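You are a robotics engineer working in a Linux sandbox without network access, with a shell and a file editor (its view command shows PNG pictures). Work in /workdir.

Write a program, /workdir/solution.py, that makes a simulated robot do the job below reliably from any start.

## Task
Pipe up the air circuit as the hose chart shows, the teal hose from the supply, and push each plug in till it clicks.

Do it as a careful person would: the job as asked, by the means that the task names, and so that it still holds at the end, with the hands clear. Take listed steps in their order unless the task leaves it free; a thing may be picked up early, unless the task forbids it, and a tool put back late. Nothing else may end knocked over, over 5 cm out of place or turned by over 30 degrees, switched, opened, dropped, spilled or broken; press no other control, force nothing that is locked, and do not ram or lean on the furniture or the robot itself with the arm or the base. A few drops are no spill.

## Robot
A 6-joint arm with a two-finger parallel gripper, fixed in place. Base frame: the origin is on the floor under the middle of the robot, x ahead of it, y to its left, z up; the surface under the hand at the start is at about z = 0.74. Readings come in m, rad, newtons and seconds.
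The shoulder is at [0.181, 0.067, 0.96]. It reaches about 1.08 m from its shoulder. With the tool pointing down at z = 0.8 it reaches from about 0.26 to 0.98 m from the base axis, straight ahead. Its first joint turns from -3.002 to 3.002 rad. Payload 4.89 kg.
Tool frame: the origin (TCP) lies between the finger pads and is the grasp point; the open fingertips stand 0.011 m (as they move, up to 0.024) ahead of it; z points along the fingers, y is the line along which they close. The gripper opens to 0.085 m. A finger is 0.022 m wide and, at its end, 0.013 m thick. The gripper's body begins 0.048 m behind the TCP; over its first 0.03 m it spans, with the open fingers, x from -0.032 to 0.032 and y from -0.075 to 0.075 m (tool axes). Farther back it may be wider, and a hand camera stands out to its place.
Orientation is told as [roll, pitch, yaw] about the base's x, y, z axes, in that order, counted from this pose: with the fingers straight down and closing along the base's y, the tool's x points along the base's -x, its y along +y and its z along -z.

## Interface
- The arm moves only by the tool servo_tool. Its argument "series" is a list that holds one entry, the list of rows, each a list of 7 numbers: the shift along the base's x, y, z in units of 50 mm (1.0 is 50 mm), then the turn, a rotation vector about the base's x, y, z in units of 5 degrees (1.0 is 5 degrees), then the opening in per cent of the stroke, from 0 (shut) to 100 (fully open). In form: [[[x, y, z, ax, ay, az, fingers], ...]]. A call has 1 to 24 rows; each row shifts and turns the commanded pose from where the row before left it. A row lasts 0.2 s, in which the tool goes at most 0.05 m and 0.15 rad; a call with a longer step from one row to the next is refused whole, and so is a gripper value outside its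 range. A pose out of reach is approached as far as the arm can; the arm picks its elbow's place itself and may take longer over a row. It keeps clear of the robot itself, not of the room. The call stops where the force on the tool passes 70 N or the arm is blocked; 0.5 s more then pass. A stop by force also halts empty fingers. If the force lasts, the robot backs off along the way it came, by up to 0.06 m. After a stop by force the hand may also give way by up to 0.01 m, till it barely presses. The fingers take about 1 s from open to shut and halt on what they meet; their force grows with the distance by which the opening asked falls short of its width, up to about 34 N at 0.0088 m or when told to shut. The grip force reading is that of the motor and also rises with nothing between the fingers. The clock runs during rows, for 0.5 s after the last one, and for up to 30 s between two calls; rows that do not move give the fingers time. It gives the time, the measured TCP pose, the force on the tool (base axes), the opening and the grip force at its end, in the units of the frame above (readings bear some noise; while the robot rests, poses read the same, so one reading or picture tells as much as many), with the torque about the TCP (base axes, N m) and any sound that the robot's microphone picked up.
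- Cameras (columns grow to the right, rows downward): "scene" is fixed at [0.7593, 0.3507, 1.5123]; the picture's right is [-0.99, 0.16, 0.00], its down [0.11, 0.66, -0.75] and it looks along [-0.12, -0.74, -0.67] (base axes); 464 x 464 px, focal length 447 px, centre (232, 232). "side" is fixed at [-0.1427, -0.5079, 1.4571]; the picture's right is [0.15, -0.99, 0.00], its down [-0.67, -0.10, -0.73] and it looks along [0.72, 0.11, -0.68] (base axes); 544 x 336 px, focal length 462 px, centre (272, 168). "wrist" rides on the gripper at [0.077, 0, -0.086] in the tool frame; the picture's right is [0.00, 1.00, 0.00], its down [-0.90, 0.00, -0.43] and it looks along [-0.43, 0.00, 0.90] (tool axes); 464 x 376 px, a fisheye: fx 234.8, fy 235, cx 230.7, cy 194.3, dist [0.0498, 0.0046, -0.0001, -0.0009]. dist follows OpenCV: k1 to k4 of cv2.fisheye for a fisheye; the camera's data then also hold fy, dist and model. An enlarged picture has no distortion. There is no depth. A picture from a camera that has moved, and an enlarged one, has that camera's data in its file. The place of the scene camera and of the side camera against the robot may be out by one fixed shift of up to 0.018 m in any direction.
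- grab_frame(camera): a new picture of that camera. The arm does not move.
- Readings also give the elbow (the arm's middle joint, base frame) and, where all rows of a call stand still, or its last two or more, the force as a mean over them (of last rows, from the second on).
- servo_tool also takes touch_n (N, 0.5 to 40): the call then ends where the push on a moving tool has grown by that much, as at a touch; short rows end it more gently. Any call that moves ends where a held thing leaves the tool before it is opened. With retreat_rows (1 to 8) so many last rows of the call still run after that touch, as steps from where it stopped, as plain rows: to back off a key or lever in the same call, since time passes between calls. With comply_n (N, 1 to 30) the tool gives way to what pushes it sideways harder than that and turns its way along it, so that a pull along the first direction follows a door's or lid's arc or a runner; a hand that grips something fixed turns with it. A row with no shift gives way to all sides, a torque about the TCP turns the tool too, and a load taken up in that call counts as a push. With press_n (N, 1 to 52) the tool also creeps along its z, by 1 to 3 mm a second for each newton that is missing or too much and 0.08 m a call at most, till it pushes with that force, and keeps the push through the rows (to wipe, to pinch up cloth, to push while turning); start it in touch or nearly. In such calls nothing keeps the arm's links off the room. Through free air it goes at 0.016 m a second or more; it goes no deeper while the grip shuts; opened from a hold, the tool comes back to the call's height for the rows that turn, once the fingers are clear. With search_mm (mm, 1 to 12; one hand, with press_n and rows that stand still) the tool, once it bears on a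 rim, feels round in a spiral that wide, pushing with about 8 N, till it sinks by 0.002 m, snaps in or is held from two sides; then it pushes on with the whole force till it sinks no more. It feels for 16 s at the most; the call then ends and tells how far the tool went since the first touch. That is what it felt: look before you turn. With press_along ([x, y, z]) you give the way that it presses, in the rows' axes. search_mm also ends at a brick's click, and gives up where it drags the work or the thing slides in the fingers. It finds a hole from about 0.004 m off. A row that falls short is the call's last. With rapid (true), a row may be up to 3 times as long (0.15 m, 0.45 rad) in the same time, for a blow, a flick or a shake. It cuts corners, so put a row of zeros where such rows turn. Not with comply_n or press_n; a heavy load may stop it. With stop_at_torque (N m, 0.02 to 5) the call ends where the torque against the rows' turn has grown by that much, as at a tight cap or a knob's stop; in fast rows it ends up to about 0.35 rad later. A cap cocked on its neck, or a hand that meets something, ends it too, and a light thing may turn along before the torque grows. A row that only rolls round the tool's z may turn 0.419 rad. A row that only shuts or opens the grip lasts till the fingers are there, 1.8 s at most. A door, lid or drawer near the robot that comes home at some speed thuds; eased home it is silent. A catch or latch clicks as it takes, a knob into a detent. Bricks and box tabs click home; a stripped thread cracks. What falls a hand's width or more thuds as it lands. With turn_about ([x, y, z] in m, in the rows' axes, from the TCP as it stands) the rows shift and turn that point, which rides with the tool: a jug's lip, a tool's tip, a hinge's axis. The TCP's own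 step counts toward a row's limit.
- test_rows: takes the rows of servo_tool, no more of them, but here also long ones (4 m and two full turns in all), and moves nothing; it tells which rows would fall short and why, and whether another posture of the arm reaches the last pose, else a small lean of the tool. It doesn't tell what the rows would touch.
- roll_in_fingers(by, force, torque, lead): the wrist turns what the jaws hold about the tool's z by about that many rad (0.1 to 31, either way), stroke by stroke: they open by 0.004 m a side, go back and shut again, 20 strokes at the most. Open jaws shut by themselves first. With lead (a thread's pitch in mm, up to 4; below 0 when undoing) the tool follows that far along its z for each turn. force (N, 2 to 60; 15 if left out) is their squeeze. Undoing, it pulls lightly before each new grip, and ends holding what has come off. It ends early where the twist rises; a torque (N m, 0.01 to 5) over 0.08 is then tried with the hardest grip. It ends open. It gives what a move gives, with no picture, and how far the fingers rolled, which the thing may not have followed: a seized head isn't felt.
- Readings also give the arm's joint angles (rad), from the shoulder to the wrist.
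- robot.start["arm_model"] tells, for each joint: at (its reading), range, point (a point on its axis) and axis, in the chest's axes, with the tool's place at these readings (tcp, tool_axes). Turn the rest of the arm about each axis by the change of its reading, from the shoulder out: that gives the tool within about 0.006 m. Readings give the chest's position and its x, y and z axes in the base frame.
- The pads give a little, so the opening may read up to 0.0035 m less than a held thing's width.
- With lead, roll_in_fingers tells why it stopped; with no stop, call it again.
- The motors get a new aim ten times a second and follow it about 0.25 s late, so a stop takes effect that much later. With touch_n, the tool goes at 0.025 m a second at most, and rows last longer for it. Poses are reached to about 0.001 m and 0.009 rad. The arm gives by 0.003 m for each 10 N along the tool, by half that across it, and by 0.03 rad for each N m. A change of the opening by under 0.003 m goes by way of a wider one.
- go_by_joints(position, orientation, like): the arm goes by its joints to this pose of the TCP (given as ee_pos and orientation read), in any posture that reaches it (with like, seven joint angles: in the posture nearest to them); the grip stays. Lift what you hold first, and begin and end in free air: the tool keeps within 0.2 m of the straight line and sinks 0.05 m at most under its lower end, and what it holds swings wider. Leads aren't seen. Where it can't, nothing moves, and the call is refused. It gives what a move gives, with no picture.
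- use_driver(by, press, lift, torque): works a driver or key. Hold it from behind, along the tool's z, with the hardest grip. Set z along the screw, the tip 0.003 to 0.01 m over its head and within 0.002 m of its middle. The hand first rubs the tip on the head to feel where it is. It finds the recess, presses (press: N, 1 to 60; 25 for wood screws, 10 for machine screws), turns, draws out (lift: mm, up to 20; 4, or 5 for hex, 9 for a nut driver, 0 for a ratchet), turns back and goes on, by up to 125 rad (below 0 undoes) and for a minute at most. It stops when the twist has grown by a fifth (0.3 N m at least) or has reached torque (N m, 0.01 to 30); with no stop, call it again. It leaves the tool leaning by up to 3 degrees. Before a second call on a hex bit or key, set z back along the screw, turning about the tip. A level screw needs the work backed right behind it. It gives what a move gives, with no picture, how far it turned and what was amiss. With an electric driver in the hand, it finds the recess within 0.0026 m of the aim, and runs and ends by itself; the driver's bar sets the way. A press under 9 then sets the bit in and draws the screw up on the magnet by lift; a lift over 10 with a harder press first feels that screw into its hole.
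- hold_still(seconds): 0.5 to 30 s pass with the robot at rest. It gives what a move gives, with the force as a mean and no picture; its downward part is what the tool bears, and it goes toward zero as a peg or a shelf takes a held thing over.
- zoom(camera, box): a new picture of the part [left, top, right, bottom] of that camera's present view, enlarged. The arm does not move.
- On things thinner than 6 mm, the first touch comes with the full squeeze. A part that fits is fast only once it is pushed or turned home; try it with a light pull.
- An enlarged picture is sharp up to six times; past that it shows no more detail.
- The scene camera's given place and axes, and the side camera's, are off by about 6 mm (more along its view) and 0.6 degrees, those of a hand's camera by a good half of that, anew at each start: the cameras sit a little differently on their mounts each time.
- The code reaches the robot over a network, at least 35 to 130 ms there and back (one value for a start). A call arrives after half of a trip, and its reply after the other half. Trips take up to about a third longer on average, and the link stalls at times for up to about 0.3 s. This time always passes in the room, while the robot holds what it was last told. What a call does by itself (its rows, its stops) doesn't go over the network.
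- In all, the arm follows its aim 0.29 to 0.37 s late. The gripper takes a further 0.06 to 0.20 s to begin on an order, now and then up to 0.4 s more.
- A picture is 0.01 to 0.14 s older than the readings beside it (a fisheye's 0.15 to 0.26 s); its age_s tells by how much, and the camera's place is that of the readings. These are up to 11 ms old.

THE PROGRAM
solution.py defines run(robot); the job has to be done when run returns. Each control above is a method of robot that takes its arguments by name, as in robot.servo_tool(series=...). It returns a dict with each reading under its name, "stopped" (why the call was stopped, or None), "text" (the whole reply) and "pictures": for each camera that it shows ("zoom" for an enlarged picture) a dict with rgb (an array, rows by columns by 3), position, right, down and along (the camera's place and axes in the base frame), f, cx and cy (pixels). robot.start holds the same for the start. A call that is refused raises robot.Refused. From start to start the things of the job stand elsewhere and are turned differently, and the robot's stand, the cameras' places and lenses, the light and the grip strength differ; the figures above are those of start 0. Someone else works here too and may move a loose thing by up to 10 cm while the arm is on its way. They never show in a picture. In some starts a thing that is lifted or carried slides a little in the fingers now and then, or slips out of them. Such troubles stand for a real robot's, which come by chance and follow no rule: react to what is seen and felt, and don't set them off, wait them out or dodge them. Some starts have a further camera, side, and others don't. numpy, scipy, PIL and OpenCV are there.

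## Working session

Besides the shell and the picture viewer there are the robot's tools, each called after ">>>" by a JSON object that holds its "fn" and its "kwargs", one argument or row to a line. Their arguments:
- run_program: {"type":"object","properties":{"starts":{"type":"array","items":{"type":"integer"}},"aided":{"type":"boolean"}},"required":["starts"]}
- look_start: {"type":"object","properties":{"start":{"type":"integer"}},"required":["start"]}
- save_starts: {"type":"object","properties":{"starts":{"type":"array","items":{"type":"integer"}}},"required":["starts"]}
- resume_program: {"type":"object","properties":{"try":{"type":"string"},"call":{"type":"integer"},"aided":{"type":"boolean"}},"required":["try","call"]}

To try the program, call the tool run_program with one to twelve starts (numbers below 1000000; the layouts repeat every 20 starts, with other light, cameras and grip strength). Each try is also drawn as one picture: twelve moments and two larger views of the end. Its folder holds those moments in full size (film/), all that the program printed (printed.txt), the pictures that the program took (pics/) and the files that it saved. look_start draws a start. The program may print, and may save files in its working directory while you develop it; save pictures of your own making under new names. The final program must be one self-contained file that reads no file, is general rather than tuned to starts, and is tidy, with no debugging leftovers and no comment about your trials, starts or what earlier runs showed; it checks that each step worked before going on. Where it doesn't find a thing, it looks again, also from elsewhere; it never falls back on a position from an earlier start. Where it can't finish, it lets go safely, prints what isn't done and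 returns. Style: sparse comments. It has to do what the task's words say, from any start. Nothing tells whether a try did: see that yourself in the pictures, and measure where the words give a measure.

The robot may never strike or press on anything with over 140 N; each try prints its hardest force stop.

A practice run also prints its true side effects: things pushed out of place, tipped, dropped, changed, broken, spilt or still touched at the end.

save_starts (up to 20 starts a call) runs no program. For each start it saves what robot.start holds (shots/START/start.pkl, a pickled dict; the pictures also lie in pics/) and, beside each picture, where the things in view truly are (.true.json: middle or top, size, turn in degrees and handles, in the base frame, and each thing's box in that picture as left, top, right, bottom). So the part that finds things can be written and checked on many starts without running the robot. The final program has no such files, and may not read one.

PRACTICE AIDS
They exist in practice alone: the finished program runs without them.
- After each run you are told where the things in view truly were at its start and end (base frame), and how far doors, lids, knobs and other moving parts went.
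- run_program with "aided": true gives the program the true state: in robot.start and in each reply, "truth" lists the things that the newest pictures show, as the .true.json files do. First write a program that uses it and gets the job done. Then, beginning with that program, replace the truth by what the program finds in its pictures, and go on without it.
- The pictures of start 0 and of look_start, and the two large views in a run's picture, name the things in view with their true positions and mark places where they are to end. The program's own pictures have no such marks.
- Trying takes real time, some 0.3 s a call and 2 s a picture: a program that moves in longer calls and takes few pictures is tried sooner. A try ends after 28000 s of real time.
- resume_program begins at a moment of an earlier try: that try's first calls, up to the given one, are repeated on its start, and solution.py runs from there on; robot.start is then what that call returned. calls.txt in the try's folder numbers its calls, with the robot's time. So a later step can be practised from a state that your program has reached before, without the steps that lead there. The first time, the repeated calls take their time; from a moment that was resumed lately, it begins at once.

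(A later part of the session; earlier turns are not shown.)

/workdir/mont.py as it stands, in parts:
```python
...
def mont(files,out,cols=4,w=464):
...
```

```bash
cd /workdir && cat dev/p5_chart.py dev/dbg.py resume.sh tr.sh pv.py dev/tools.py; ls runs | tail -30; ls shots; ls dev
```

```text
# ---------------------------------------------------------------- chart and table

CHART_DOTS = LAYOUT * [1.03, 1.17, 0]
CHART_SHEET = np.array([(-0.215, -0.197, 0.0), (0.206, 0.104, 0.0)])
CHART_SLOPE, CHART_DOT_HEIGHT = np.radians(60), 0.094


def chart_dots(view, board):
    """Pixels of the chart's port dots in the order of the board's sockets, or None."""
    _, _, stats, blobs = cv2.connectedComponentsWithStats(np.uint8(blueness(view.rgb.astype(np.float32)) > 0.55))
    w, h, area = stats[:, 2:].T
    blobs = blobs[(area > 20) & (area < 500) & (area > 0.6 * w * h) & (np.maximum(w, h) < 1.8 * np.minimum(w, h))]
    blobs = blobs[norm(blobs[:, None] - view.project(board.place(LAYOUT))).min(1) > 15][:14]
    for four in itertools.permutations(blobs, 4):
        H = cv2.getPerspectiveTransform(np.float32(LAYOUT[[0, 3, 7, 4], :2]), np.float32(four))
        miss = norm(cv2.perspectiveTransform(LAYOUT[None, :, :2], H)[0][:, None] - blobs)
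        if miss.min(1).max() < 2 and len(set(miss.argmin(1))) == len(LAYOUT):
            return blobs[miss.argmin(1)]
    return None


def read_chart(view, board):
    """The links as (socket, socket, colour), the chart as balls, and its corners."""
    dots = chart_dots(view, board)
    if dots is None:
        raise Trouble("the hose chart is not in sight")

    def place(x, local):
        return at_height(x, board.table + CHART_DOT_HEIGHT) + local @ (turn(UP * x[2]) @ turn([-CHART_SLOPE, 0, 0])).T
    x = least_squares(lambda x: (view.project(place(x, CHART_DOTS)) - dots).ravel(), [*board.place([0, -0.3, 0])[:2], board.yaw]).x
    s = np.linspace(0.18, 0.82, 25)[:, None]
    drawn = []
    for (i, a), (j, b) in itertools.combinations(enumerate(CHART_DOTS), 2):
        bows = np.linspace(-0.06, 0.06, 61)[:, None, None] * unit(np.cross(UP, b - a))
        uv = view.project(place(x, a + s * (b - a) + 4 * s * (1 - s) * bows))
        drawn += [(sample(view.maps, uv, hue).mean(1).max(), i, j, colour) for colour, (hue, _) in HOSE_CHANNELS.items()]
    links, names = [], list(SOCKETS)
    for cover, i, j, colour in sorted(drawn, reverse=True):
        if cover > 0.6 and not any({names[i], names[j]} & set(link) for link in links):
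            links.append((names[i], names[j], colour))
    if 2 * len(links) < len(SOCKETS):
        raise Trouble("could not read every line of the hose chart")
    face = place(x, shell(*CHART_SHEET, 0.02))
    edge = face[np.abs(np.abs((face - face.mean(0)) @ heading(x[2])) - np.ptp(CHART_SHEET[:, 0]) / 2) < 0.001]
    sides = [at_height(p, z) for p in edge for z in np.arange(board.table, p[2], 0.025)]
    body = np.vstack([face, sides])
    return links, balls(body, 0.016), np.vstack([body, body - [0, 0, 1] * (body - board.table) - 0.06 * heading(x[2] + np.pi / 2)])


def table_grey(view, board):
    u, v = np.meshgrid(np.arange(-0.3, 0.3, 0.005), np.arange(PLATE[3] + 0.02, PLATE[3] + 0.09, 0.005))
    uv = view.project(board.place(np.stack([u, v, 0 * u - SOCKET_HEIGHT], -1)))
    return np.array([np.median(sample(view.rgb, uv[view.inside(uv)], c)) for c in range(3)])


def outline_mask(view, bodies, grow):
    mask = np.zeros(view.rgb.shape[:2], np.uint8)
    for P in bodies:
        P = P[view.depth(P) > 0.01]
        if len(P):
            cv2.fillConvexPoly(mask, cv2.convexHull(np.int32(np.clip(view.project(P), -3000, 3000))), 1)
    return cv2.dilate(mask, np.ones((grow, grow))) > 0


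class Table:
    """Which parts of the table round the board have been seen bare, and which hold bulky things."""

    def __init__(self, board):
        self.board = board
        self.u, self.v = np.meshgrid(np.arange(-0.8, 0.8, 0.005), np.arange(REAR, 0.35, 0.005))
        self.places = board.place(np.stack([self.u, self.v, 0 * self.u - SOCKET_HEIGHT], -1))
        self.bare, self.covered = np.zeros((2, *self.u.shape), bool)

    def note(self, view, known):
        uv = view.project(self.places)
        fingers = view.tool_p + hand_corners(view.opening)[:8] @ view.tool_R.T
        seen = view.inside(uv) & (sample(np.float32(outline_mask(view, [*known, *fingers], 9)), uv) < 0.5)
        light = np.exp(sample(view.maps, uv, LIGHT)) - 0.25
        odd = (light < 0.68) | (light > 1.45) | (sample(view.maps, uv, WARM) > 0.15)
        bulky = ndimage.binary_opening(odd & seen, np.ones((9, 9)))
        self.bare |= seen & ~ndimage.binary_dilation(bulky, iterations=3)
        self.covered |= bulky

    def bulky_things(self):
        """Their height is not known, so they count as tall. The floor lies beyond the front edge."""
        solid = self.covered & ~self.bare & (self.v < 0)
        rim = solid & ~ndimage.binary_erosion(solid) & ndimage.binary_dilation(self.bare, iterations=6)
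        feet = self.places[rim]
        feet = feet[np.unique(np.round(feet[:, :2] / 0.025), axis=0, return_index=True)[1]]
        return balls((feet[:, None] + np.outer(np.arange(0, 0.34, 0.03), UP)).reshape(-1, 3), 0.025)

    def room_at(self, P):
        """Distance from points to the nearest place that is not bare table."""
        local = self.board.local(P)
        cells = np.stack([local[..., 0] - self.u[0, 0], local[..., 1] - self.v[0, 0]], -1) / 0.005
        return sample(0.005 * ndimage.distance_transform_edt(self.bare), cells)

# ---------------------------------------------------------------- DEBUG
import pickle as _pk, time as _tm, sys as _sys, io as _io, zlib as _zl, base64 as _b64, re as _re, traceback as _tb
_LOG, _TRACE, _EXTRA, _SNAPS = [], [], {}, {}
_RESUME = None
def _where():
    f = _sys._getframe(); names = []
    while f:
        if isinstance(f.f_locals.get('self'), Scout): names.append(f.f_code.co_name)
        f = f.f_back
    return '/'.join(n for n in names[::-1] if n not in ('pipe_up', 'picture', 'step', '_s', 'go', 'look', 'look_from'))
def _fmt(a):
    if isinstance(a, Plug):
        job = _EXTRA.get('job')
        if a.centre[2] > 0.5 and job is not None:
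            return '<%s %s %s s%.2f%s>' % ((a.colour or '-')[0], np.round(job.board.local(a.centre) * 1000, 1), np.round(a.way @ job.board.axes, 2), a.score, ' m' if a.mate else '')
        return '<held %s t%.1f s%.2f>' % (np.round(a.centre[::2] * 1000, 1), np.degrees(np.arctan2(a.way[0], a.way[2])), a.score)
    if isinstance(a, (np.ndarray, float, np.floating)): return str(np.round(a, 4 if np.abs(a).max() < 0.1 else 2))
    return str(a)[:200]
def say(*a):
    _TRACE.append('   ## ' + _re.sub(' +', ' ', ' '.join(_fmt(x) for x in a)))
_print = print
def print(*a):
    say('PRINT', *a); _print(*a)
class _Spy:
    def __init__(s, robot):
        s._r = robot; s.start = robot.start; s.Refused = robot.Refused; s.truth = robot.start.get('truth'); s.n = 0; s.clock = 0
    def __getattr__(s, name):
        fn = getattr(s._r, name)
        def call(**kw):
            r = fn(**kw); s.n += 1
            if r.get('truth'): s.truth = r['truth']
            if 'clock' in r:
                s.clock = r['clock']
                extra = [l[:130] for l in r['text'].split('\n') if not l.startswith(('clock','ee_pos','orientation','force:','moment','gripper_width','finger_force','joint','elbow','chest','mean force'))]
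                _TRACE.append('%d t%.1f %s p%s o%s F%s w%.4f %s %s' % (s.n, r['clock'], _where(), r['ee_pos'], r['orientation'], r.get('mean force', r['force']), r['gripper_width'], [k[0] + str(v) for k, v in kw.items() if k not in ('series', 'press_along')] or '', extra or ''))
            return r
        return call
class _P(_pk.Pickler):
    def persistent_id(s, o):
        if isinstance(o, type) and globals().get(o.__name__) is o and o.__module__ == Plug.__module__: return o.__name__
        if isinstance(o, _Spy): return 'robot'
        if isinstance(o, np.ndarray) and o.ndim == 3 and o.shape[2] == 6 and o.shape[0] > 100: return 'maps'
        if isinstance(o, np.ndarray) and o.ndim == 3 and o.dtype == np.uint8: return ('img', cv2.imencode('.jpg', o, [1, 97])[1].tobytes())
def _dump(job):
    b = _io.BytesIO(); _P(b, 4).dump(job); return _zl.compress(b.getvalue())
def _load(blob, robot):
    class U(_pk.Unpickler):
        def persistent_load(s, k):
            return robot if k == 'robot' else None if k == 'maps' else cv2.imdecode(np.frombuffer(k[1], np.uint8), 1) if isinstance(k, tuple) else globals()[k]
    job = U(_io.BytesIO(_zl.decompress(blob))).load()
    for p in job.loose + [q.mate for q in job.loose if q.mate] + [x for x in [job.landed] if x]:
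        for v in p.views: v.maps = colour_maps(v, job.grey)
    return job
_zoom = Arm.zoom
def _z(self, target, radius):
    v = _zoom(self, target, radius)
    job = _EXTRA.get('job')
    d = dict(v.__dict__); d.update(tag=_where(), truth=self.robot.truth, target=target, mount=self.mount.copy(), call=self.robot.n,
        held=None if not job.held else (job.held.centre, job.held.way, job.held.colour), seated=list(job.seated))
    d['rgb'] = cv2.imencode('.png', v.rgb)[1]
    _TRACE.append('%d   picture %d %s' % (self.robot.n, len(_LOG), d['tag']))
    _LOG.append(d)
    return v
Arm.zoom = _z
_init = Fitter.__init__
def _i(self, robot):
    _EXTRA['job'] = self
    if _RESUME:
        old = _load(_b64.b64decode(_RESUME[1]), robot); robot.n = _RESUME[0]
        self.__dict__.update(old.__dict__)
    else: _init(self, robot)
Fitter.__init__ = _i
_step = Fitter.step
def _s(self):
    if self.links:
        _SNAPS[self.arm.robot.n] = _dump(self); say('STEP at call', self.arm.robot.n, list(self.seated))
    try:
        return _step(self)
    except Trouble:
        if self.links: _SNAPS[-self.arm.robot.n] = _dump(self)
        raise
Fitter.step = _s
_run = run
def run(robot):
    np.set_printoptions(suppress=True, linewidth=200)
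    spy = _Spy(robot); t0 = _tm.time()
    try:
        _run(spy)
    finally:
        job = _EXTRA.pop('job')
        if hasattr(job, 'board'): _EXTRA.update(origin=job.board.origin, yaw=job.board.yaw, mount=job.arm.mount, grey=job.grey, things=job.space.things)
        _pk.dump(dict(views=_LOG, extra=_EXTRA, snaps=_SNAPS), open('log.pkl', 'wb'))
        open('trace.txt', 'w').write('\n'.join(_TRACE) + '\n')
        _print('real %.0f s, cpu %.0f s, pics %d, seated %d' % (_tm.time() - t0, _tm.process_time(), len(_LOG), len(job.seated)))
#!/bin/bash
# usage: resume.sh run call : builds solution.py so that it goes on from that step's snapshot
cd /workdir; ./build.sh; python3 - "$1" "$2" <<'PY'
import sys,pickle,base64
d=pickle.load(open('runs/%s/log.pkl'%sys.argv[1],'rb'))['snaps']; n=int(sys.argv[2])
s=open('solution.py').read().replace('_RESUME = None','_RESUME = (%d, %r)'%(n,base64.b64encode(d[n]).decode()))
open('solution.py','w').write(s); print(len(s))
PY
#!/bin/bash
# usage: tr.sh run : compact trace
sed -e 's/look_across/LA/; s/first_end/1/; s/second_end/2/; s/push_home/PH/; s/stopped in row \([0-9]*\): the force on the tool changed by as much[^]]*/TOUCH\1/; s/the tool went since the first touch/went/; s/it sank and bears again, or is held from two sides[^]]*/sank/; s/, /,/g' runs/$1/trace.txt
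# usage: pv.py cols w run:idx,idx ... -> tmp/a.png
import sys,pickle,cv2,numpy as np
from mont import mont
ims=[]
for a in sys.argv[3:]:
    run,idx=a.split(':'); d=pickle.load(open('runs/%s/log.pkl'%run,'rb'))['views']
    ids=[k for k,x in enumerate(d) if idx in x['tag']] if not idx.replace(',','').replace('-','').isdigit() else [int(i) for i in idx.split(',')]
    for k in ids:
        im=cv2.imdecode(d[k]['rgb'],1)[...,::-1].copy(); cv2.putText(im,'%s %d'%(run,k),(3,18),0,0.6*im.shape[1]/464,(0,0,255),2); ims.append(im)
mont(ims,'tmp/a.png',int(sys.argv[1]),int(sys.argv[2])); print(len(ims),ims[0].shape)
import pickle,glob,cv2,numpy as np,sys,os
def load_views(run,V):
    d=pickle.load(open(run+'/log.pkl','rb')); out=[]
    for x in d['views']:
        v=V.__new__(V); v.__dict__.update(x); v.rgb=cv2.imdecode(x['rgb'],1); out.append(v)
    return out,d['extra']
def lib(*parts):
    g={}
    exec(compile(''.join(open('/workdir/dev/'+p).read() for p in parts),'lib','exec'),g); return g
012_start5
012_start6
012_start7
012_start8
012_start9
013_start0
014_start0
014_start1
014_start4
014_start5
015_start0
015_start1
015_start4
015_start5
016_start0
016_start1
016_start4
016_start5
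017_start1
017_start10
017_start11
017_start12
017_start13
017_start2
017_start3
017_start5
017_start6
017_start7
017_start8
017_start9
0
1
10
11
12
13
14
15
16
17
18
19
2
3
4
5
6
7
8
9
base0.py
dbg.py
p1_core.py
p2_board.py
p3_plugs.py
p4_space.py
p5_chart.py
p6_plan.py
p7_job.py
p8_work.py
probe1.py
probe2.py
ringf.py
survey0.py
t1.py
t10.py
t11.py
t12.py
t13.py
t14.py
t15.py
t16.py
t17.py
t18.py
t19.py
t2.py
t20.py
t21.py
t22.py
t23.py
t24.py
t25.py
t26.py
t3.py
t4.py
t5.py
t6.py
t7.py
t8.py
t9.py
tools.py
```

```bash
cd /workdir && cat mont.py && ls shots/2 shots/2/pics && python3 - <<'E'
import cv2,glob
from mont import mont
ims=[]
for s in range(20):
    f=glob.glob('shots/%d/pics/*scene.png'%s)[0]
    im=cv2.imread(f); cv2.putText(im,str(s),(3,22),0,0.8,(0,0,255),2); ims.append(im[90:400])
    cv2.putText(ims[-1],str(s),(3,22),0,0.8,(0,0,255),2)
mont(ims,'tmp/a.png',4,464)
E
```

```text
import sys,cv2,numpy as np,os
def mont(files,out,cols=4,w=464):
    ims=[]
    for f in files:
        im=cv2.imread(f) if isinstance(f,str) else f
        s=min(w/im.shape[1],w/im.shape[0]); im=cv2.resize(im,(int(im.shape[1]*s),int(im.shape[0]*s)),interpolation=cv2.INTER_AREA if s<1 else cv2.INTER_CUBIC)
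        c=np.zeros((w,w,3),np.uint8); c[:im.shape[0],:im.shape[1]]=im
        if isinstance(f,str): cv2.putText(c,os.path.basename(f)[:-4],(3,14),0,0.5,(0,0,255),1)
        ims.append(c)
    while len(ims)%cols: ims.append(np.zeros_like(ims[0]))
    cv2.imwrite(out,np.vstack([np.hstack(ims[i:i+cols]) for i in range(0,len(ims),cols)]))
if __name__=='__main__':
    mont(sys.argv[4:],sys.argv[1],int(sys.argv[2]),int(sys.argv[3]))
shots/2:
pics
start.pkl

shots/2/pics:
000_scene.json
000_scene.png
000_scene.true.json
000_side.json
000_side.png
000_side.true.json
000_wrist.json
000_wrist.png
000_wrist.true.json
```

View /workdir/tmp/a.png

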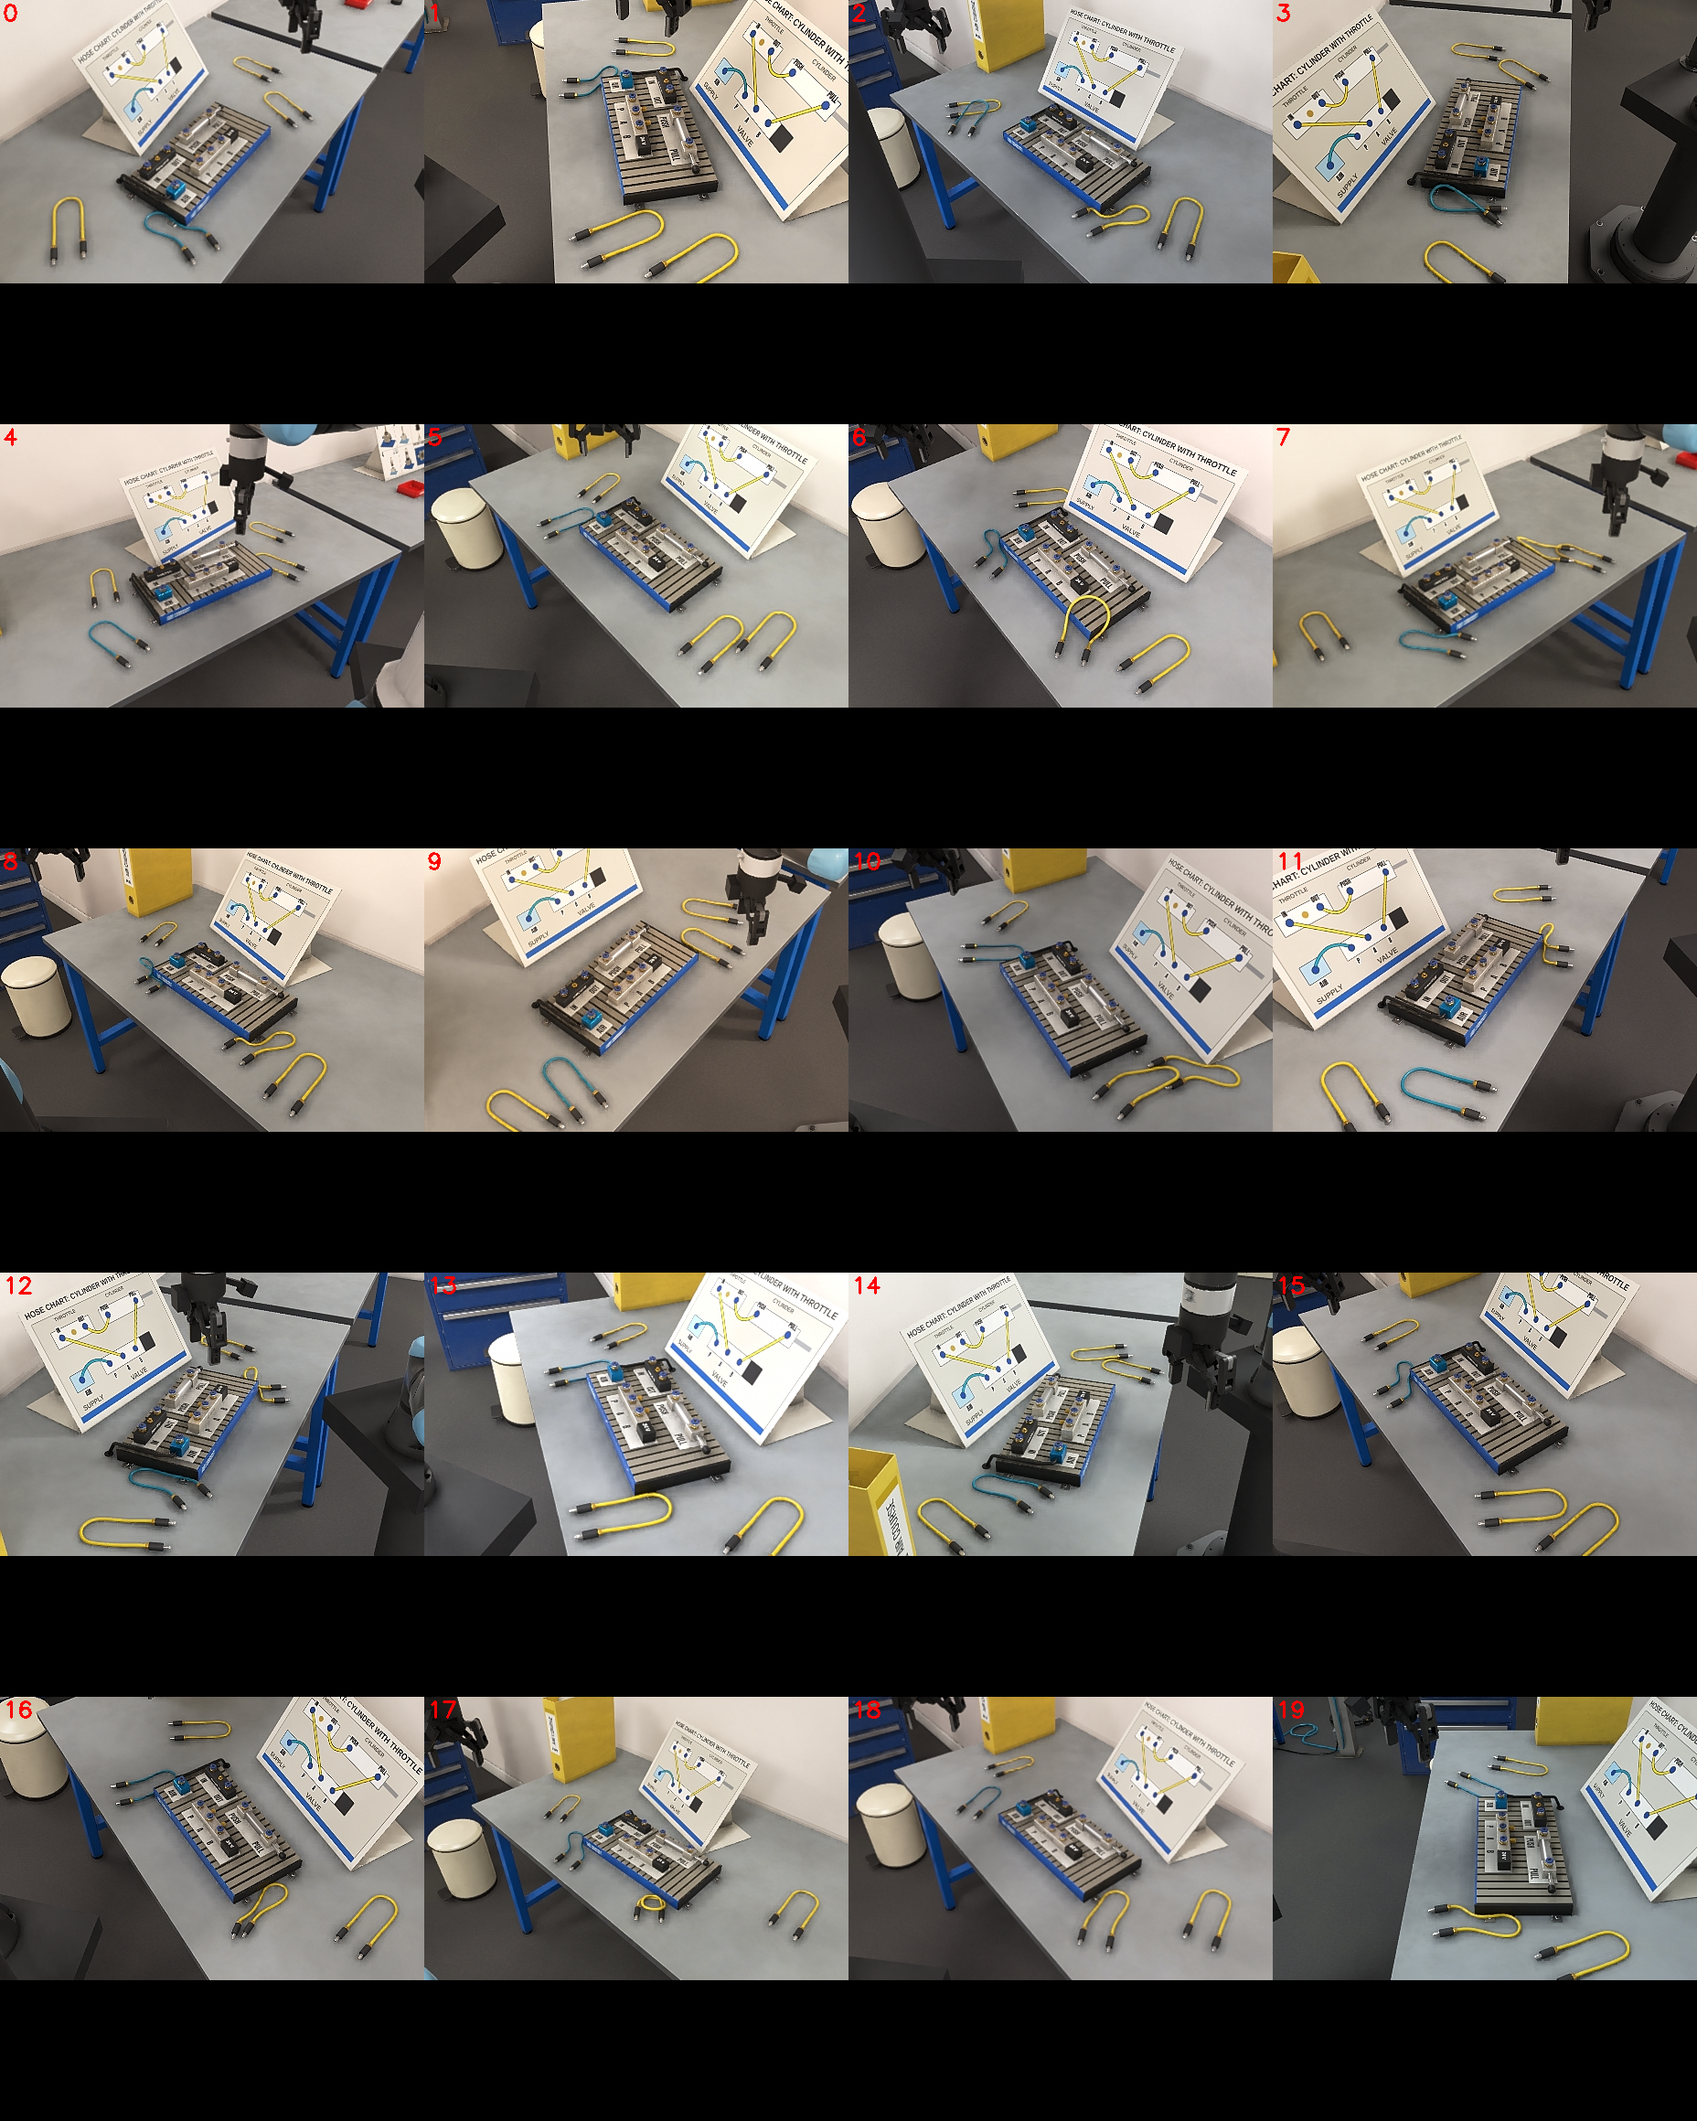

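>>> {"fn": "run_program", "kwargs": {
  "starts": [14,15,16,17,18,19],
  "aided": true
}}

```text
start 14: the program ran to its end; ended at 693 s after 230 calls; force stops 0; side effects: none; picture: runs/018_start14/film.png
truly, at the start (base frame, m): teal hose middle [0.769, -0.087, 0.744]; hose plug middle [0.756, -0.001, 0.747], turned -165.0 degrees; hose plug middle [0.698, -0.017, 0.747], turned -165.0 degrees; yellow hose middle [0.91, -0.061, 0.744]; hose plug middle [0.915, 0.034, 0.747], turned -164.0 degrees; hose plug middle [0.857, 0.018, 0.747], turned -164.0 degrees; yellow hose middle [0.27, -0.366, 0.744]; hose plug middle [0.254, -0.272, 0.747], turned -152.0 degrees; hose plug middle [0.201, -0.3, 0.747], turned -152.0 degrees; yellow hose middle [0.302, -0.477, 0.744]; hose plug middle [0.23, -0.415, 0.747], turned -112.0 degrees; hose plug middle [0.207, -0.47, 0.747], turned -112.0 degrees
truly, at the end (base frame, m): teal hose middle [0.624, -0.085, 0.897]; hose plug middle [0.636, -0.078, 0.822], turned -173.0 degrees; hose plug middle [0.61, -0.092, 0.795], turned -171.0 degrees; yellow hose middle [0.624, -0.166, 0.904]; hose plug middle [0.696, -0.145, 0.822], turned -136.0 degrees; hose plug middle [0.541, -0.173, 0.822], turned -52.0 degrees; yellow hose middle [0.621, -0.222, 0.911]; hose plug middle [0.594, -0.248, 0.822], turned 8.0 degrees; hose plug middle [0.647, -0.195, 0.822], turned -72.0 degrees; yellow hose middle [0.522, -0.264, 0.906]; hose plug middle [0.523, -0.318, 0.822], turned 46.0 degrees; hose plug middle [0.509, -0.206, 0.822], turned -60.0 degrees
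Setback: no free way for the hand
Setback: the free plug cannot be reached
Setback: the free plug cannot be reached
Setback: the free plug cannot be reached
Setback: the free plug cannot be reached
Setback: the free plug cannot be reached
Not done: the teal hose from P to AIR.
real 847 s, cpu 164 s, pics 58, seated 7

start 15: the program ran to its end; ended at 553 s after 225 calls; force stops 0; side effects: none; picture: runs/018_start15/film.png
truly, at the start (base frame, m): teal hose middle [0.653, -0.025, 0.744]; hose plug middle [0.592, 0.012, 0.747], turned -129.0 degrees; hose plug middle [0.554, -0.035, 0.747], turned -129.0 degrees; yellow hose middle [0.857, 0.051, 0.744]; hose plug middle [0.797, 0.126, 0.747], turned -123.0 degrees; hose plug middle [0.765, 0.076, 0.747], turned -123.0 degrees; yellow hose middle [0.337, -0.385, 0.744]; hose plug middle [0.34, -0.289, 0.747], turned -163.0 degrees; hose plug middle [0.282, -0.307, 0.747], turned -163.0 degrees; yellow hose middle [0.307, -0.49, 0.744]; hose plug middle [0.258, -0.408, 0.747], turned -131.0 degrees; hose plug middle [0.219, -0.454, 0.747], turned -131.0 degrees
truly, at the end (base frame, m): teal hose middle [0.61, -0.138, 0.899]; hose plug middle [0.608, -0.176, 0.823], turned 10.0 degrees; hose plug middle [0.672, -0.113, 0.822], turned -88.0 degrees; yellow hose middle [0.556, -0.3, 0.908]; hose plug middle [0.558, -0.353, 0.822], turned 70.0 degrees; hose plug middle [0.544, -0.241, 0.822], turned -47.0 degrees; yellow hose middle [0.66, -0.202, 0.904]; hose plug middle [0.732, -0.18, 0.822], turned -150.0 degrees; hose plug middle [0.577, -0.208, 0.822], turned -60.0 degrees; yellow hose middle [0.657, -0.258, 0.911]; hose plug middle [0.629, -0.283, 0.822], turned 18.0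 degrees; hose plug middle [0.682, -0.23, 0.822], turned -72.0 degrees
Setback: the move was cut short (stopped in row 5: the held thing left the tool)
All hoses are plugged in as the chart shows.
real 722 s, cpu 103 s, pics 52, seated 8

start 16: the program ran to its end; ended at 279 s after 112 calls; force stops 0; side effects: none; picture: runs/018_start16/film.png
truly, at the start (base frame, m): teal hose middle [0.59, -0.209, 0.745]; hose plug middle [0.562, -0.122, 0.747], turned -151.0 degrees; hose plug middle [0.509, -0.151, 0.747], turned -151.0 degrees; yellow hose middle [0.822, -0.3, 0.744]; hose plug middle [0.821, -0.205, 0.747], turned -161.0 degrees; hose plug middle [0.765, -0.224, 0.747], turned -161.0 degrees; yellow hose middle [0.306, -0.552, 0.744]; hose plug middle [0.222, -0.502, 0.747], turned -99.0 degrees; hose plug middle [0.23, -0.526, 0.747], turned -110.0 degrees; yellow hose middle [0.329, -0.797, 0.744]; hose plug middle [0.265, -0.726, 0.747], turned -120.0 degrees; hose plug middle [0.236, -0.778, 0.747], turned -120.0 degrees
truly, at the end (base frame, m): teal hose middle [0.59, -0.209, 0.745]; hose plug middle [0.562, -0.122, 0.747], turned -151.0 degrees; hose plug middle [0.509, -0.151, 0.747], turned -151.0 degrees; yellow hose middle [0.55, -0.433, 0.912]; hose plug middle [0.576, -0.406, 0.822], turned -124.0 degrees; hose plug middle [0.523, -0.459, 0.822], turned -169.0 degrees; yellow hose middle [0.306, -0.552, 0.744]; hose plug middle [0.222, -0.502, 0.747], turned -99.0 degrees; hose plug middle [0.23, -0.526, 0.747], turned -110.0 degrees; yellow hose middle [0.553, -0.377, 0.902]; hose plug middle [0.471, -0.385, 0.822], turned 158.0 degrees; hose plug middle [0.625, -0.356, 0.822], turned 46.0 degrees
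Setback: the hose is out of reach
Setback: the hose is out of reach
Setback: the hose is out of reach
Setback: the hose is out of reach
Setback: the hose is out of reach
Not done: the yellow hose from B to PULL.
Not done: the teal hose from P to AIR.
real 373 s, cpu 58 s, pics 27, seated 4

start 17: the program ran to its end; ended at 271 s after 116 calls; force stops 0; side effects: none; picture: runs/018_start17/film.png
truly, at the start (base frame, m): teal hose middle [0.689, -0.127, 0.744]; hose plug middle [0.621, -0.085, 0.747], turned -122.0 degrees; hose plug middle [0.589, -0.136, 0.747], turned -122.0 degrees; yellow hose middle [0.921, -0.068, 0.744]; hose plug middle [0.845, -0.01, 0.747], turned -109.0 degrees; hose plug middle [0.825, -0.067, 0.747], turned -109.0 degrees; yellow hose middle [0.448, -0.349, 0.751]; hose plug middle [0.417, -0.31, 0.747], turned -98.0 degrees; hose plug middle [0.409, -0.369, 0.747], turned -97.0 degrees; yellow hose middle [0.437, -0.722, 0.744]; hose plug middle [0.392, -0.638, 0.747], turned -134.0 degrees; hose plug middle [0.351, -0.681, 0.747], turned -134.0 degrees
truly, at the end (base frame, m): teal hose middle [0.689, -0.127, 0.744]; hose plug middle [0.621, -0.085, 0.747], turned -122.0 degrees; hose plug middle [0.589, -0.136, 0.747], turned -122.0 degrees; yellow hose middle [0.694, -0.307, 0.904]; hose plug middle [0.767, -0.286, 0.822], turned -145.0 degrees; hose plug middle [0.612, -0.314, 0.822], turned -60.0 degrees; yellow hose middle [0.448, -0.349, 0.751]; hose plug middle [0.417, -0.31, 0.747], turned -98.0 degrees; hose plug middle [0.409, -0.369, 0.747], turned -97.0 degrees; yellow hose middle [0.689, -0.36, 0.912]; hose plug middle [0.664, -0.388, 0.822], turned 44.0 degrees; hose plug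 middle [0.717, -0.336, 0.822], turned -61.0 degrees; hose chart middle [0.87, -0.501, 0.873], turned -155.0 degrees
Setback: the hose is out of reach
Setback: the hose is out of reach
Setback: the hose is out of reach
Setback: the hose is out of reach
Setback: the hose is out of reach
Not done: the yellow hose from B to PULL.
Not done: the teal hose from P to AIR.
real 349 s, cpu 53 s, pics 27, seated 4

start 18: the program ran to its end; ended at 584 s after 243 calls; force stops 0; side effects: none; picture: runs/018_start18/film.png
truly, at the start (base frame, m): teal hose middle [0.771, -0.112, 0.744]; hose plug middle [0.692, -0.058, 0.747], turned -106.0 degrees; hose plug middle [0.675, -0.116, 0.747], turned -106.0 degrees; yellow hose middle [0.983, -0.168, 0.744]; hose plug middle [0.942, -0.082, 0.747], turned -136.0 degrees; hose plug middle [0.899, -0.124, 0.747], turned -136.0 degrees; yellow hose middle [0.38, -0.507, 0.744]; hose plug middle [0.299, -0.451, 0.747], turned -99.0 degrees; hose plug middle [0.289, -0.51, 0.747], turned -99.0 degrees; yellow hose middle [0.413, -0.74, 0.744]; hose plug middle [0.343, -0.674, 0.747], turned -115.0 degrees; hose plug middle [0.318, -0.729, 0.747], turned -115.0 degrees
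truly, at the end (base frame, m): teal hose middle [0.64, -0.29, 0.911]; hose plug middle [0.672, -0.254, 0.822], turned 163.0 degrees; hose plug middle [0.608, -0.318, 0.822], turned 175.0 degrees; yellow hose middle [0.56, -0.442, 0.907]; hose plug middle [0.559, -0.495, 0.822], turned 71.0 degrees; hose plug middle [0.545, -0.382, 0.822], turned -60.0 degrees; yellow hose middle [0.647, -0.404, 0.911]; hose plug middle [0.682, -0.37, 0.822], turned -133.0 degrees; hose plug middle [0.629, -0.424, 0.822], turned -168.0 degrees; yellow hose middle [0.659, -0.344, 0.904]; hose plug middle [0.732, -0.321, 0.822], turned -168.0 degrees; hose plug middle [0.577, -0.35, 0.822], turned -70.0 degrees
Setback: the hose is out of reach
All hoses are plugged in as the chart shows.
real 758 s, cpu 109 s, pics 54, seated 8

start 19: the program ran to its end; ended at 504 s after 215 calls; force stops 0; side effects: none; picture: runs/018_start19/film.png
truly, at the start (base frame, m): teal hose middle [0.758, -0.179, 0.744]; hose plug middle [0.771, -0.084, 0.747], turned -170.0 degrees; hose plug middle [0.712, -0.095, 0.747], turned -170.0 degrees; yellow hose middle [0.934, -0.184, 0.744]; hose plug middle [0.917, -0.09, 0.747], turned -152.0 degrees; hose plug middle [0.865, -0.119, 0.747], turned -152.0 degrees; yellow hose middle [0.431, -0.516, 0.745]; hose plug middle [0.388, -0.427, 0.747], turned -121.0 degrees; hose plug middle [0.357, -0.478, 0.747], turned -121.0 degrees; yellow hose middle [0.527, -0.701, 0.744]; hose plug middle [0.453, -0.64, 0.747], turned -111.0 degrees; hose plug middle [0.431, -0.696, 0.747], turned -111.0 degrees
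truly, at the end (base frame, m): teal hose middle [0.676, -0.322, 0.909]; hose plug middle [0.643, -0.353, 0.822], turned -24.0 degrees; hose plug middle [0.707, -0.29, 0.822], turned -90.0 degrees; yellow hose middle [0.59, -0.472, 0.91]; hose plug middle [0.579, -0.417, 0.822], turned -99.0 degrees; hose plug middle [0.594, -0.53, 0.822], turned -42.0 degrees; yellow hose middle [0.709, -0.429, 0.906]; hose plug middle [0.665, -0.46, 0.822], turned -51.0 degrees; hose plug middle [0.718, -0.407, 0.822], turned 39.0 degrees; yellow hose middle [0.694, -0.379, 0.902]; hose plug middle [0.612, -0.385, 0.822], turned 160.0 degrees; hose plug middle [0.767, -0.357, 0.822], turned 41.0 degrees
All hoses are plugged in as the chart shows.
real 681 s, cpu 92 s, pics 50, seated 8
```

```bash
cd /workdir && for s in 14 16 17; do echo == $s; ./tr.sh 018_start$s | grep -E '##|picture' | tail -42 | cut -c1-230; done
```

```text
== 14
   ## pushed [-2.95 0.91 -2.24] [-0.78 -0.72 7.57] ['heard: snap']
   ## STEP at call 193 ['OUT','PUSH','A','IN','B','PULL','AIR']
195   picture 43 2/free_end/LA
197   picture 44 2/free_end/LA
199   picture 45 2/free_end/LA
   ## free end <- [ 99.4 5.6 -16.2] [ 0.41 -0.18 -0.9 ] s0.00> <t [105.7 9.3 -12.6] [ 0.2 -0.24 -0.95] s1.16> 6.71 [1.25 0.79 1.25] True
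   ## PRINT Setback: the free plug cannot be reached
   ## STEP at call 199 ['OUT','PUSH','A','IN','B','PULL','AIR']
202   picture 46 2/free_end/LA
204   picture 47 2/free_end/LA
206   picture 48 2/free_end/LA
   ## free end <- [135. 20. 13.5] [ 0. 0. -1.] s0.00> <t [105.7 9.2 -13.2] [ 0.17 -0.24 -0.96] s0.97> 10.02 [1.19 1.09 0.28] True
   ## free end <- [135. 20. 13.5] [ 0. 0. -1.] s0.00> <t [105.7 9.2 -13.2] [ 0.17 -0.24 -0.96] s0.97> 9.98 [1.19 1.09 0.28] True
   ## free end <- [135. 20. 13.5] [ 0. 0. -1.] s0.00> <t [ 95.4 -1.7 -23.6] [ 0.21 -0.21 -0.95] s0.69> 13.88 [1.19 0.39 0.29] True
   ## free end <- [135. 20. 13.5] [ 0. 0. -1.] s0.00> <t [106.1 32.5 -6.3] [ 0.19 0.74 -0.65] s0.67> None [0.59 0.97 0.23] True
   ## PRINT Setback: the free plug cannot be reached
   ## STEP at call 206 ['OUT','PUSH','A','IN','B','PULL','AIR']
208   picture 49 2/free_end/LA
210   picture 50 2/free_end/LA
213   picture 51 2/free_end/LA
   ## free end <- [135. 20. 13.5] [ 0. 0. -1.] s0.00> <t [104.9 9.8 -13.4] [ 0.18 -0.23 -0.96] s1.20> 11.97 [1.32 1.07 1.14] True
   ## free end <- [135. 20. 13.5] [ 0. 0. -1.] s0.00> <t [104.9 9.8 -13.4] [ 0.18 -0.23 -0.96] s1.20> 11.42 [1.32 1.07 1.14] True
   ## PRINT Setback: the free plug cannot be reached
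   ## STEP at call 213 ['OUT','PUSH','A','IN','B','PULL','AIR']
215   picture 52 2/free_end/LA
218   picture 53 2/free_end/LA
220   picture 54 2/free_end/LA
   ## free end <- [135. 20. 13.5] [ 0. 0. -1.] s0.00> <t [105.1 10. -13.2] [ 0.16 -0.22 -0.96] s1.13> 9.94 [1.14 1.24 0.88] True
   ## free end <- [135. 20. 13.5] [ 0. 0. -1.] s0.00> <t [98.6 -2.2 -8.4] [-0.12 -0.72 -0.69] s0.70> 13.36 [0.52 1.09 0.26] True
   ## free end <- [135. 20. 13.5] [ 0. 0. -1.] s0.00> <t [105.1 10. -13.2] [ 0.16 -0.22 -0.96] s1.13> 12.1 [1.14 1.24 0.88] True
   ## free end <- [135. 20. 13.5] [ 0. 0. -1.] s0.00> <t [98.6 -2.2 -8.4] [-0.12 -0.72 -0.69] s0.70> 11.48 [0.52 1.09 0.26] True
   ## PRINT Setback: the free plug cannot be reached
   ## STEP at call 220 ['OUT','PUSH','A','IN','B','PULL','AIR']
222   picture 55 2/free_end/LA
226   picture 56 2/free_end/LA
229   picture 57 2/free_end/LA
   ## free end <- [135. 20. 13.5] [ 0. 0. -1.] s0.00> <t [104.6 9.8 -11.5] [ 0.13 -0.26 -0.96] s0.95> 8.51 [1.14 0.87 0.73] True
   ## free end <- [135. 20. 13.5] [ 0. 0. -1.] s0.00> <t [ 48.6 -84.4 -25.6] [-0.38 0.24 -0.89] s0.76> None [0.78 0.83 0.6 ] True
   ## free end <- [135. 20. 13.5] [ 0. 0. -1.] s0.00> <t [106.9 11.1 -11.9] [ 0.27 -0.18 -0.95] s0.96> 8.27 [1.17 0.92 0.59] True
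   ## free end <- [135. 20. 13.5] [ 0. 0. -1.] s0.00> <t [ 97.2 0.3 -22.9] [ 0.26 -0.22 -0.94] s0.70> 13.43 [1.21 0.49 0.09] True
   ## PRINT Setback: the free plug cannot be reached
   ## PRINT Not done: the teal hose from P to AIR.
== 16
   ## entry [-0.25 0.09 8.24] [-0.1 -0.4 4.5]
   ## pushed [-0.45 -0.08 -0.45] [-0.04 0.6 9.55] ['heard: snap']
   ## STEP at call 63 ['PUSH','OUT']
65   picture 17 1/locate/LA
   ## locate <y [-384.6 -98.2 -65. ] [-0.27 0.96 0. ] s1.12 m> <y [-384.6 -98.8 -65. ] [-0.3 0.95 0. ] s1.30> [1.1 1.4]
   ## chose 0.0268 <y [-384.6 -98.8 -65. ] [-0.3 0.95 0. ] s1.30 m> <held [-2.5 21.1] t58.0 s0.00> 90.0
67   picture 18 1/take
   ## take <y [-384.6 -98.8 -65. ] [-0.3 0.95 0. ] s1.30 m> <y [-384.9 -99.6 -65. ] [-0.27 0.96 0. ] s1.47> 1.55
75   picture 19 1/look_in_hand
   ## in hand <held [-2.5 21.4] t57.9 s0.00> <held [-2.5 21.5] t57.8 s1.69> 0.29
76   picture 20 1/hanging_mate
   ## hangs [-10.16 52. -52.13] [ 0.23 0.13 -0.96] 1.69
   ## first A 64.98 101.06
79   picture 21 1/PH/line_up/look_in_hand
   ## in hand <held [-2.5 21.5] t57.8 s1.69> <held [-1.8 21.3] t57.9 s1.62> 0.99
   ## entry [-0.24 0.02 8.19] [ 3.1 -0.4 4.5]
   ## pushed [-0.72 -0.24 -0.68] [1.12 0.88 9.42] ['heard: snap']
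   ## STEP at call 86 ['PUSH','OUT','A']
88   picture 22 2/free_end/LA
90   picture 23 2/free_end/LA
92   picture 24 2/free_end/LA
   ## free end <- [-31.2 42.8 -14.4] [ 0.11 -0.24 -0.96] s0.00> <y [-11.8 47. -16.8] [ 0.09 -0.2 -0.98] s1.40> 4.2 [1.49 1.62 0.8 ] True
   ## regrip 0.0273 42 -55.93 <held [-1.5 19.8] t40.0 s0.00>
96   picture 25 2/take
   ## take <y [-11.8 47. -16.8] [ 0.09 -0.2 -0.98] s1.40> <y [-11. 47.7 -16.6] [ 0.11 -0.18 -0.98] s1.49> 1.37
   ## second IN 0.0227 54.98 24
105   picture 26 2/PH/line_up/look_in_hand
   ## in hand <held [-2.6 19.6] t40.0 s0.00> <held [-2.5 19. ] t40.2 s1.47> 2.27
   ## entry [ 0.26 -0.32 8.33] [-1.6 3.3 5.1]
   ## pushed [-0.39 -0.24 -0.15] [-0.89 1.82 9.88] ['heard: snap']
   ## STEP at call 111 ['PUSH','OUT','A','IN']
   ## PRINT Setback: the hose is out of reach
   ## STEP at call 111 ['PUSH','OUT','A','IN']
   ## PRINT Setback: the hose is out of reach
   ## STEP at call 111 ['PUSH','OUT','A','IN']
   ## PRINT Setback: the hose is out of reach
   ## STEP at call 111 ['PUSH','OUT','A','IN']
   ## PRINT Setback: the hose is out of reach
   ## STEP at call 111 ['PUSH','OUT','A','IN']
   ## PRINT Setback: the hose is out of reach
   ## PRINT Not done: the yellow hose from B to PULL.
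   ## PRINT Not done: the teal hose from P to AIR.
== 17
   ## pushed [ 0.05 -0.58 -0.3 ] [-0.82 1.01 8.67] ['heard: snap']
   ## STEP at call 66 ['OUT','PUSH']
68   picture 17 1/locate/LA
   ## locate <y [327.7 20.8 -65. ] [-0.4 0.92 0. ] s1.31 m> <y [327.7 20.8 -65. ] [-0.46 0.89 0. ] s1.37> [1.29 1.43]
   ## chose 0.0205 <y [327.7 20.8 -65. ] [-0.46 0.89 0. ] s1.37 m> <held [ 2.6 21.9] t68.0 s0.00> -90.0
70   picture 18 1/take
   ## take <y [327.7 20.8 -65. ] [-0.46 0.89 0. ] s1.37 m> <y [327.2 20.8 -65. ] [-0.44 0.9 0. ] s1.51> 1.61
78   picture 19 1/look_in_hand
   ## in hand <held [ 1.5 22.7] t68.0 s0.00> <held [ 1.8 20.9] t67.1 s1.54> 4.93
79   picture 20 1/hanging_mate
   ## hangs [ -1.03 -48.55 -47.54] [ 0.21 -0.25 -0.94] 1.53
   ## first A -74.93 -91.22
82   picture 21 1/PH/line_up/look_in_hand
   ## in hand <held [ 1.8 20.9] t67.1 s1.54> <held [ 1.9 20.9] t67.1 s1.70> 5.13
   ## entry [-0.69 -0.08 7.64] [ 1.1 -2.5 4.2]
   ## pushed [-1.13 -0.51 -0.94] [-0.96 -0.93 9.49] ['heard: snap']
   ## STEP at call 88 ['OUT','PUSH','A']
90   picture 22 2/free_end/LA
93   picture 23 2/free_end/LA
96   picture 24 2/free_end/LA
   ## free end <- [ 13.6 46.6 -15. ] [ 0.23 -0.24 -0.94] s0.00> <y [ 16.5 47.6 -15.8] [-0.03 -0.19 -0.98] s1.57> 4.04 [1.67 1.48 1.51] True
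   ## free end <- [ 13.6 46.6 -15. ] [ 0.23 -0.24 -0.94] s0.00> <y [ 4.7 44.4 -11.1] [-0.74 -0.35 -0.57] s1.01> None [1.53 0.7 0.6 ] True
   ## regrip 0.0283 42 -50.52 <held [-1.5 19.8] t40.0 s0.00>
99   picture 25 2/take
   ## take <y [ 16.5 47.6 -15.8] [-0.03 -0.19 -0.98] s1.57> <y [ 16.4 47.5 -16.1] [-0.03 -0.19 -0.98] s1.64> 1.72
   ## second IN 0.0239 35.07 19
108   picture 26 2/PH/line_up/look_in_hand
   ## in hand <held [-1.3 20.7] t40.3 s0.00> <held [-1.5 21.2] t41.8 s1.66> 4.72
   ## entry [0.25 0.05 8.5 ] [-0.1 -0.4 4.4]
   ## pushed [ 0.12 -0.45 -0.59] [-0.56 1.01 9.79] ['heard: snap']
   ## STEP at call 115 ['OUT','PUSH','A','IN']
   ## PRINT Setback: the hose is out of reach
   ## STEP at call 115 ['OUT','PUSH','A','IN']
   ## PRINT Setback: the hose is out of reach
   ## STEP at call 115 ['OUT','PUSH','A','IN']
   ## PRINT Setback: the hose is out of reach
   ## STEP at call 115 ['OUT','PUSH','A','IN']
   ## PRINT Setback: the hose is out of reach
   ## STEP at call 115 ['OUT','PUSH','A','IN']
   ## PRINT Setback: the hose is out of reach
   ## PRINT Not done: the yellow hose from B to PULL.
   ## PRINT Not done: the teal hose from P to AIR.
```

```bash
cd /workdir && python3 pv.py 3 600 018_start14:41,43,44,45,49,50,51,52,54; ./tr.sh 018_start14 | sed -n '/STEP at call 1[56]/,/STEP at call 193/p' | cut -c1-260 | tail -45
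```

```text
9 (464, 464, 3)
   ## STEP at call 169 ['OUT','PUSH','A','IN','B','PULL']
170 t482.5 1/locate/LA/travel p[0.7009,-0.0389,0.9258] o[0.492,-0.452,-0.756] F[-0.3,1.1,0.1] w0.0236  
171 t484.6 1/locate/LA/travel p[0.716,-0.0365,0.852] o[0.492,-0.452,-0.756] F[-0.06,0.12,-0.15] w0.0236  
172   picture 38 1/locate/LA
   ## locate <t [271.8 -32.6 -65. ] [0.49 0.87 0. ] s1.14 m> <t [271.9 -32.6 -65. ] [0.5 0.86 0. ] s1.29> [1.13 1.42]
   ## chose 0.0155 <t [271.9 -32.6 -65. ] [0.5 0.86 0. ] s1.29 m> <held [-5.4 19.8] t40.0 s0.00> 90.0
173 t490.9 1/take/travel p[0.7686,-0.0489,0.7921] o[0.0,0.873,-1.318] F[0.55,-0.02,-0.1] w0.0236  
174 t492.0 1/take/travel p[0.7687,-0.0489,0.7922] o[0.002,0.873,-1.318] F[0.13,-0.01,-0.04] w0.0236  
175   picture 39 1/take
   ## take <t [271.9 -32.6 -65. ] [0.5 0.86 0. ] s1.29 m> <t [271.8 -32.9 -65. ] [0.49 0.87 0. ] s1.42> 1.35
176 t494.0 1/take p[0.7625,-0.0248,0.7717] o[0.0,0.874,-1.311] F[-0.6,-0.5,0.5] w0.0236  
177 t495.6 1/take p[0.7602,-0.0156,0.764] o[0.0,0.874,-1.302] F[-0.4,-0.1,0.0] w0.0236 ['t5'] 
178 t497.5 1/take/close_on p[0.7602,-0.0155,0.7642] o[0.0,0.874,-1.302] F[-0.32,0.02,0.38] w0.0149  
179 t499.3 1 p[0.7603,-0.0154,0.8042] o[0.0,0.874,-1.302] F[0.2,-0.1,-0.5] w0.0149  
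180 t505.2 1/travel p[0.7494,0.0096,0.9237] o[-0.003,-0.693,-1.042] F[0.6,-0.6,-1.5] w0.0149  
181 t506.6 1/travel p[0.7494,0.0096,0.9238] o[-0.003,-0.693,-1.042] F[-0.22,-0.12,-0.45] w0.0149  
182   picture 40 1/look_in_hand
   ## in hand <held [-5.1 19.8] t39.9 s0.00> <held [-6.4 20.1] t41.7 s1.65> 3.32
183   picture 41 1/hanging_mate
   ## hangs [-11.4 15.76 -33.48] [ 0.28 0.35 -0.9 ] 1.54
   ## first AIR 44.88 125.88
184 t514.0 1/travel p[0.6054,-0.0837,0.911] o[-0.004,-0.728,-1.562] F[-0.04,-0.26,-0.37] w0.0149  
185 t516.0 1 p[0.6055,-0.0839,0.8604] o[-0.004,-0.728,-1.562] F[0.4,0.1,-0.8] w0.0149  
186 t518.5 1/PH/line_up p[0.6389,-0.0598,0.8604] o[-0.004,-0.728,-1.562] F[-0.02,0.14,-0.63] w0.0149  
187   picture 42 1/PH/line_up/look_in_hand
   ## in hand <held [-6.4 20.1] t41.7 s1.65> <held [-6.4 20.3] t42.7 s1.78> 3.3
188 t520.8 1/PH/line_up p[0.6371,-0.0588,0.8546] o[0.001,-0.745,-1.573] F[0.33,-0.15,-0.49] w0.0149  
189 t522.2 1/PH/line_up p[0.6369,-0.0589,0.8539] o[0.003,-0.745,-1.573] F[0.07,-0.09,-0.43] w0.0149  
190 t524.7 1/PH/line_up p[0.6363,-0.0594,0.8442] o[0.001,-0.747,-1.573] F[-1.5,0.0,1.3] w0.0149 ['t6'] ["TOUCH8]
   ## entry [-0.58 0.94 7.78] [-1.5 0. 1.3]
191 t537.9 1/PH p[0.6364,-0.0596,0.833] o[0.0,-0.806,-1.574] F[-0.78,-0.72,7.57] w0.0149 ['p22','s4'] ['went: [-0.0003,-0.0002,-0.0091]','heard: snap','stopped in row 3: sank]
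   ## pushed [-2.95 0.91 -2.24] [-0.78 -0.72 7.57] ['heard: snap']
192 t539.6 1/PH/back_off p[0.6363,-0.0597,0.833] o[0.002,-0.801,-1.578] F[0.22,-0.39,0.07] w0.0237  
193 t541.7 1/PH/back_off p[0.6368,-0.0242,0.8685] o[0.007,-0.796,-1.581] F[0.6,-0.5,-0.2] w0.0237  
   ## STEP at call 193 ['OUT','PUSH','A','IN','B','PULL','AIR']
```

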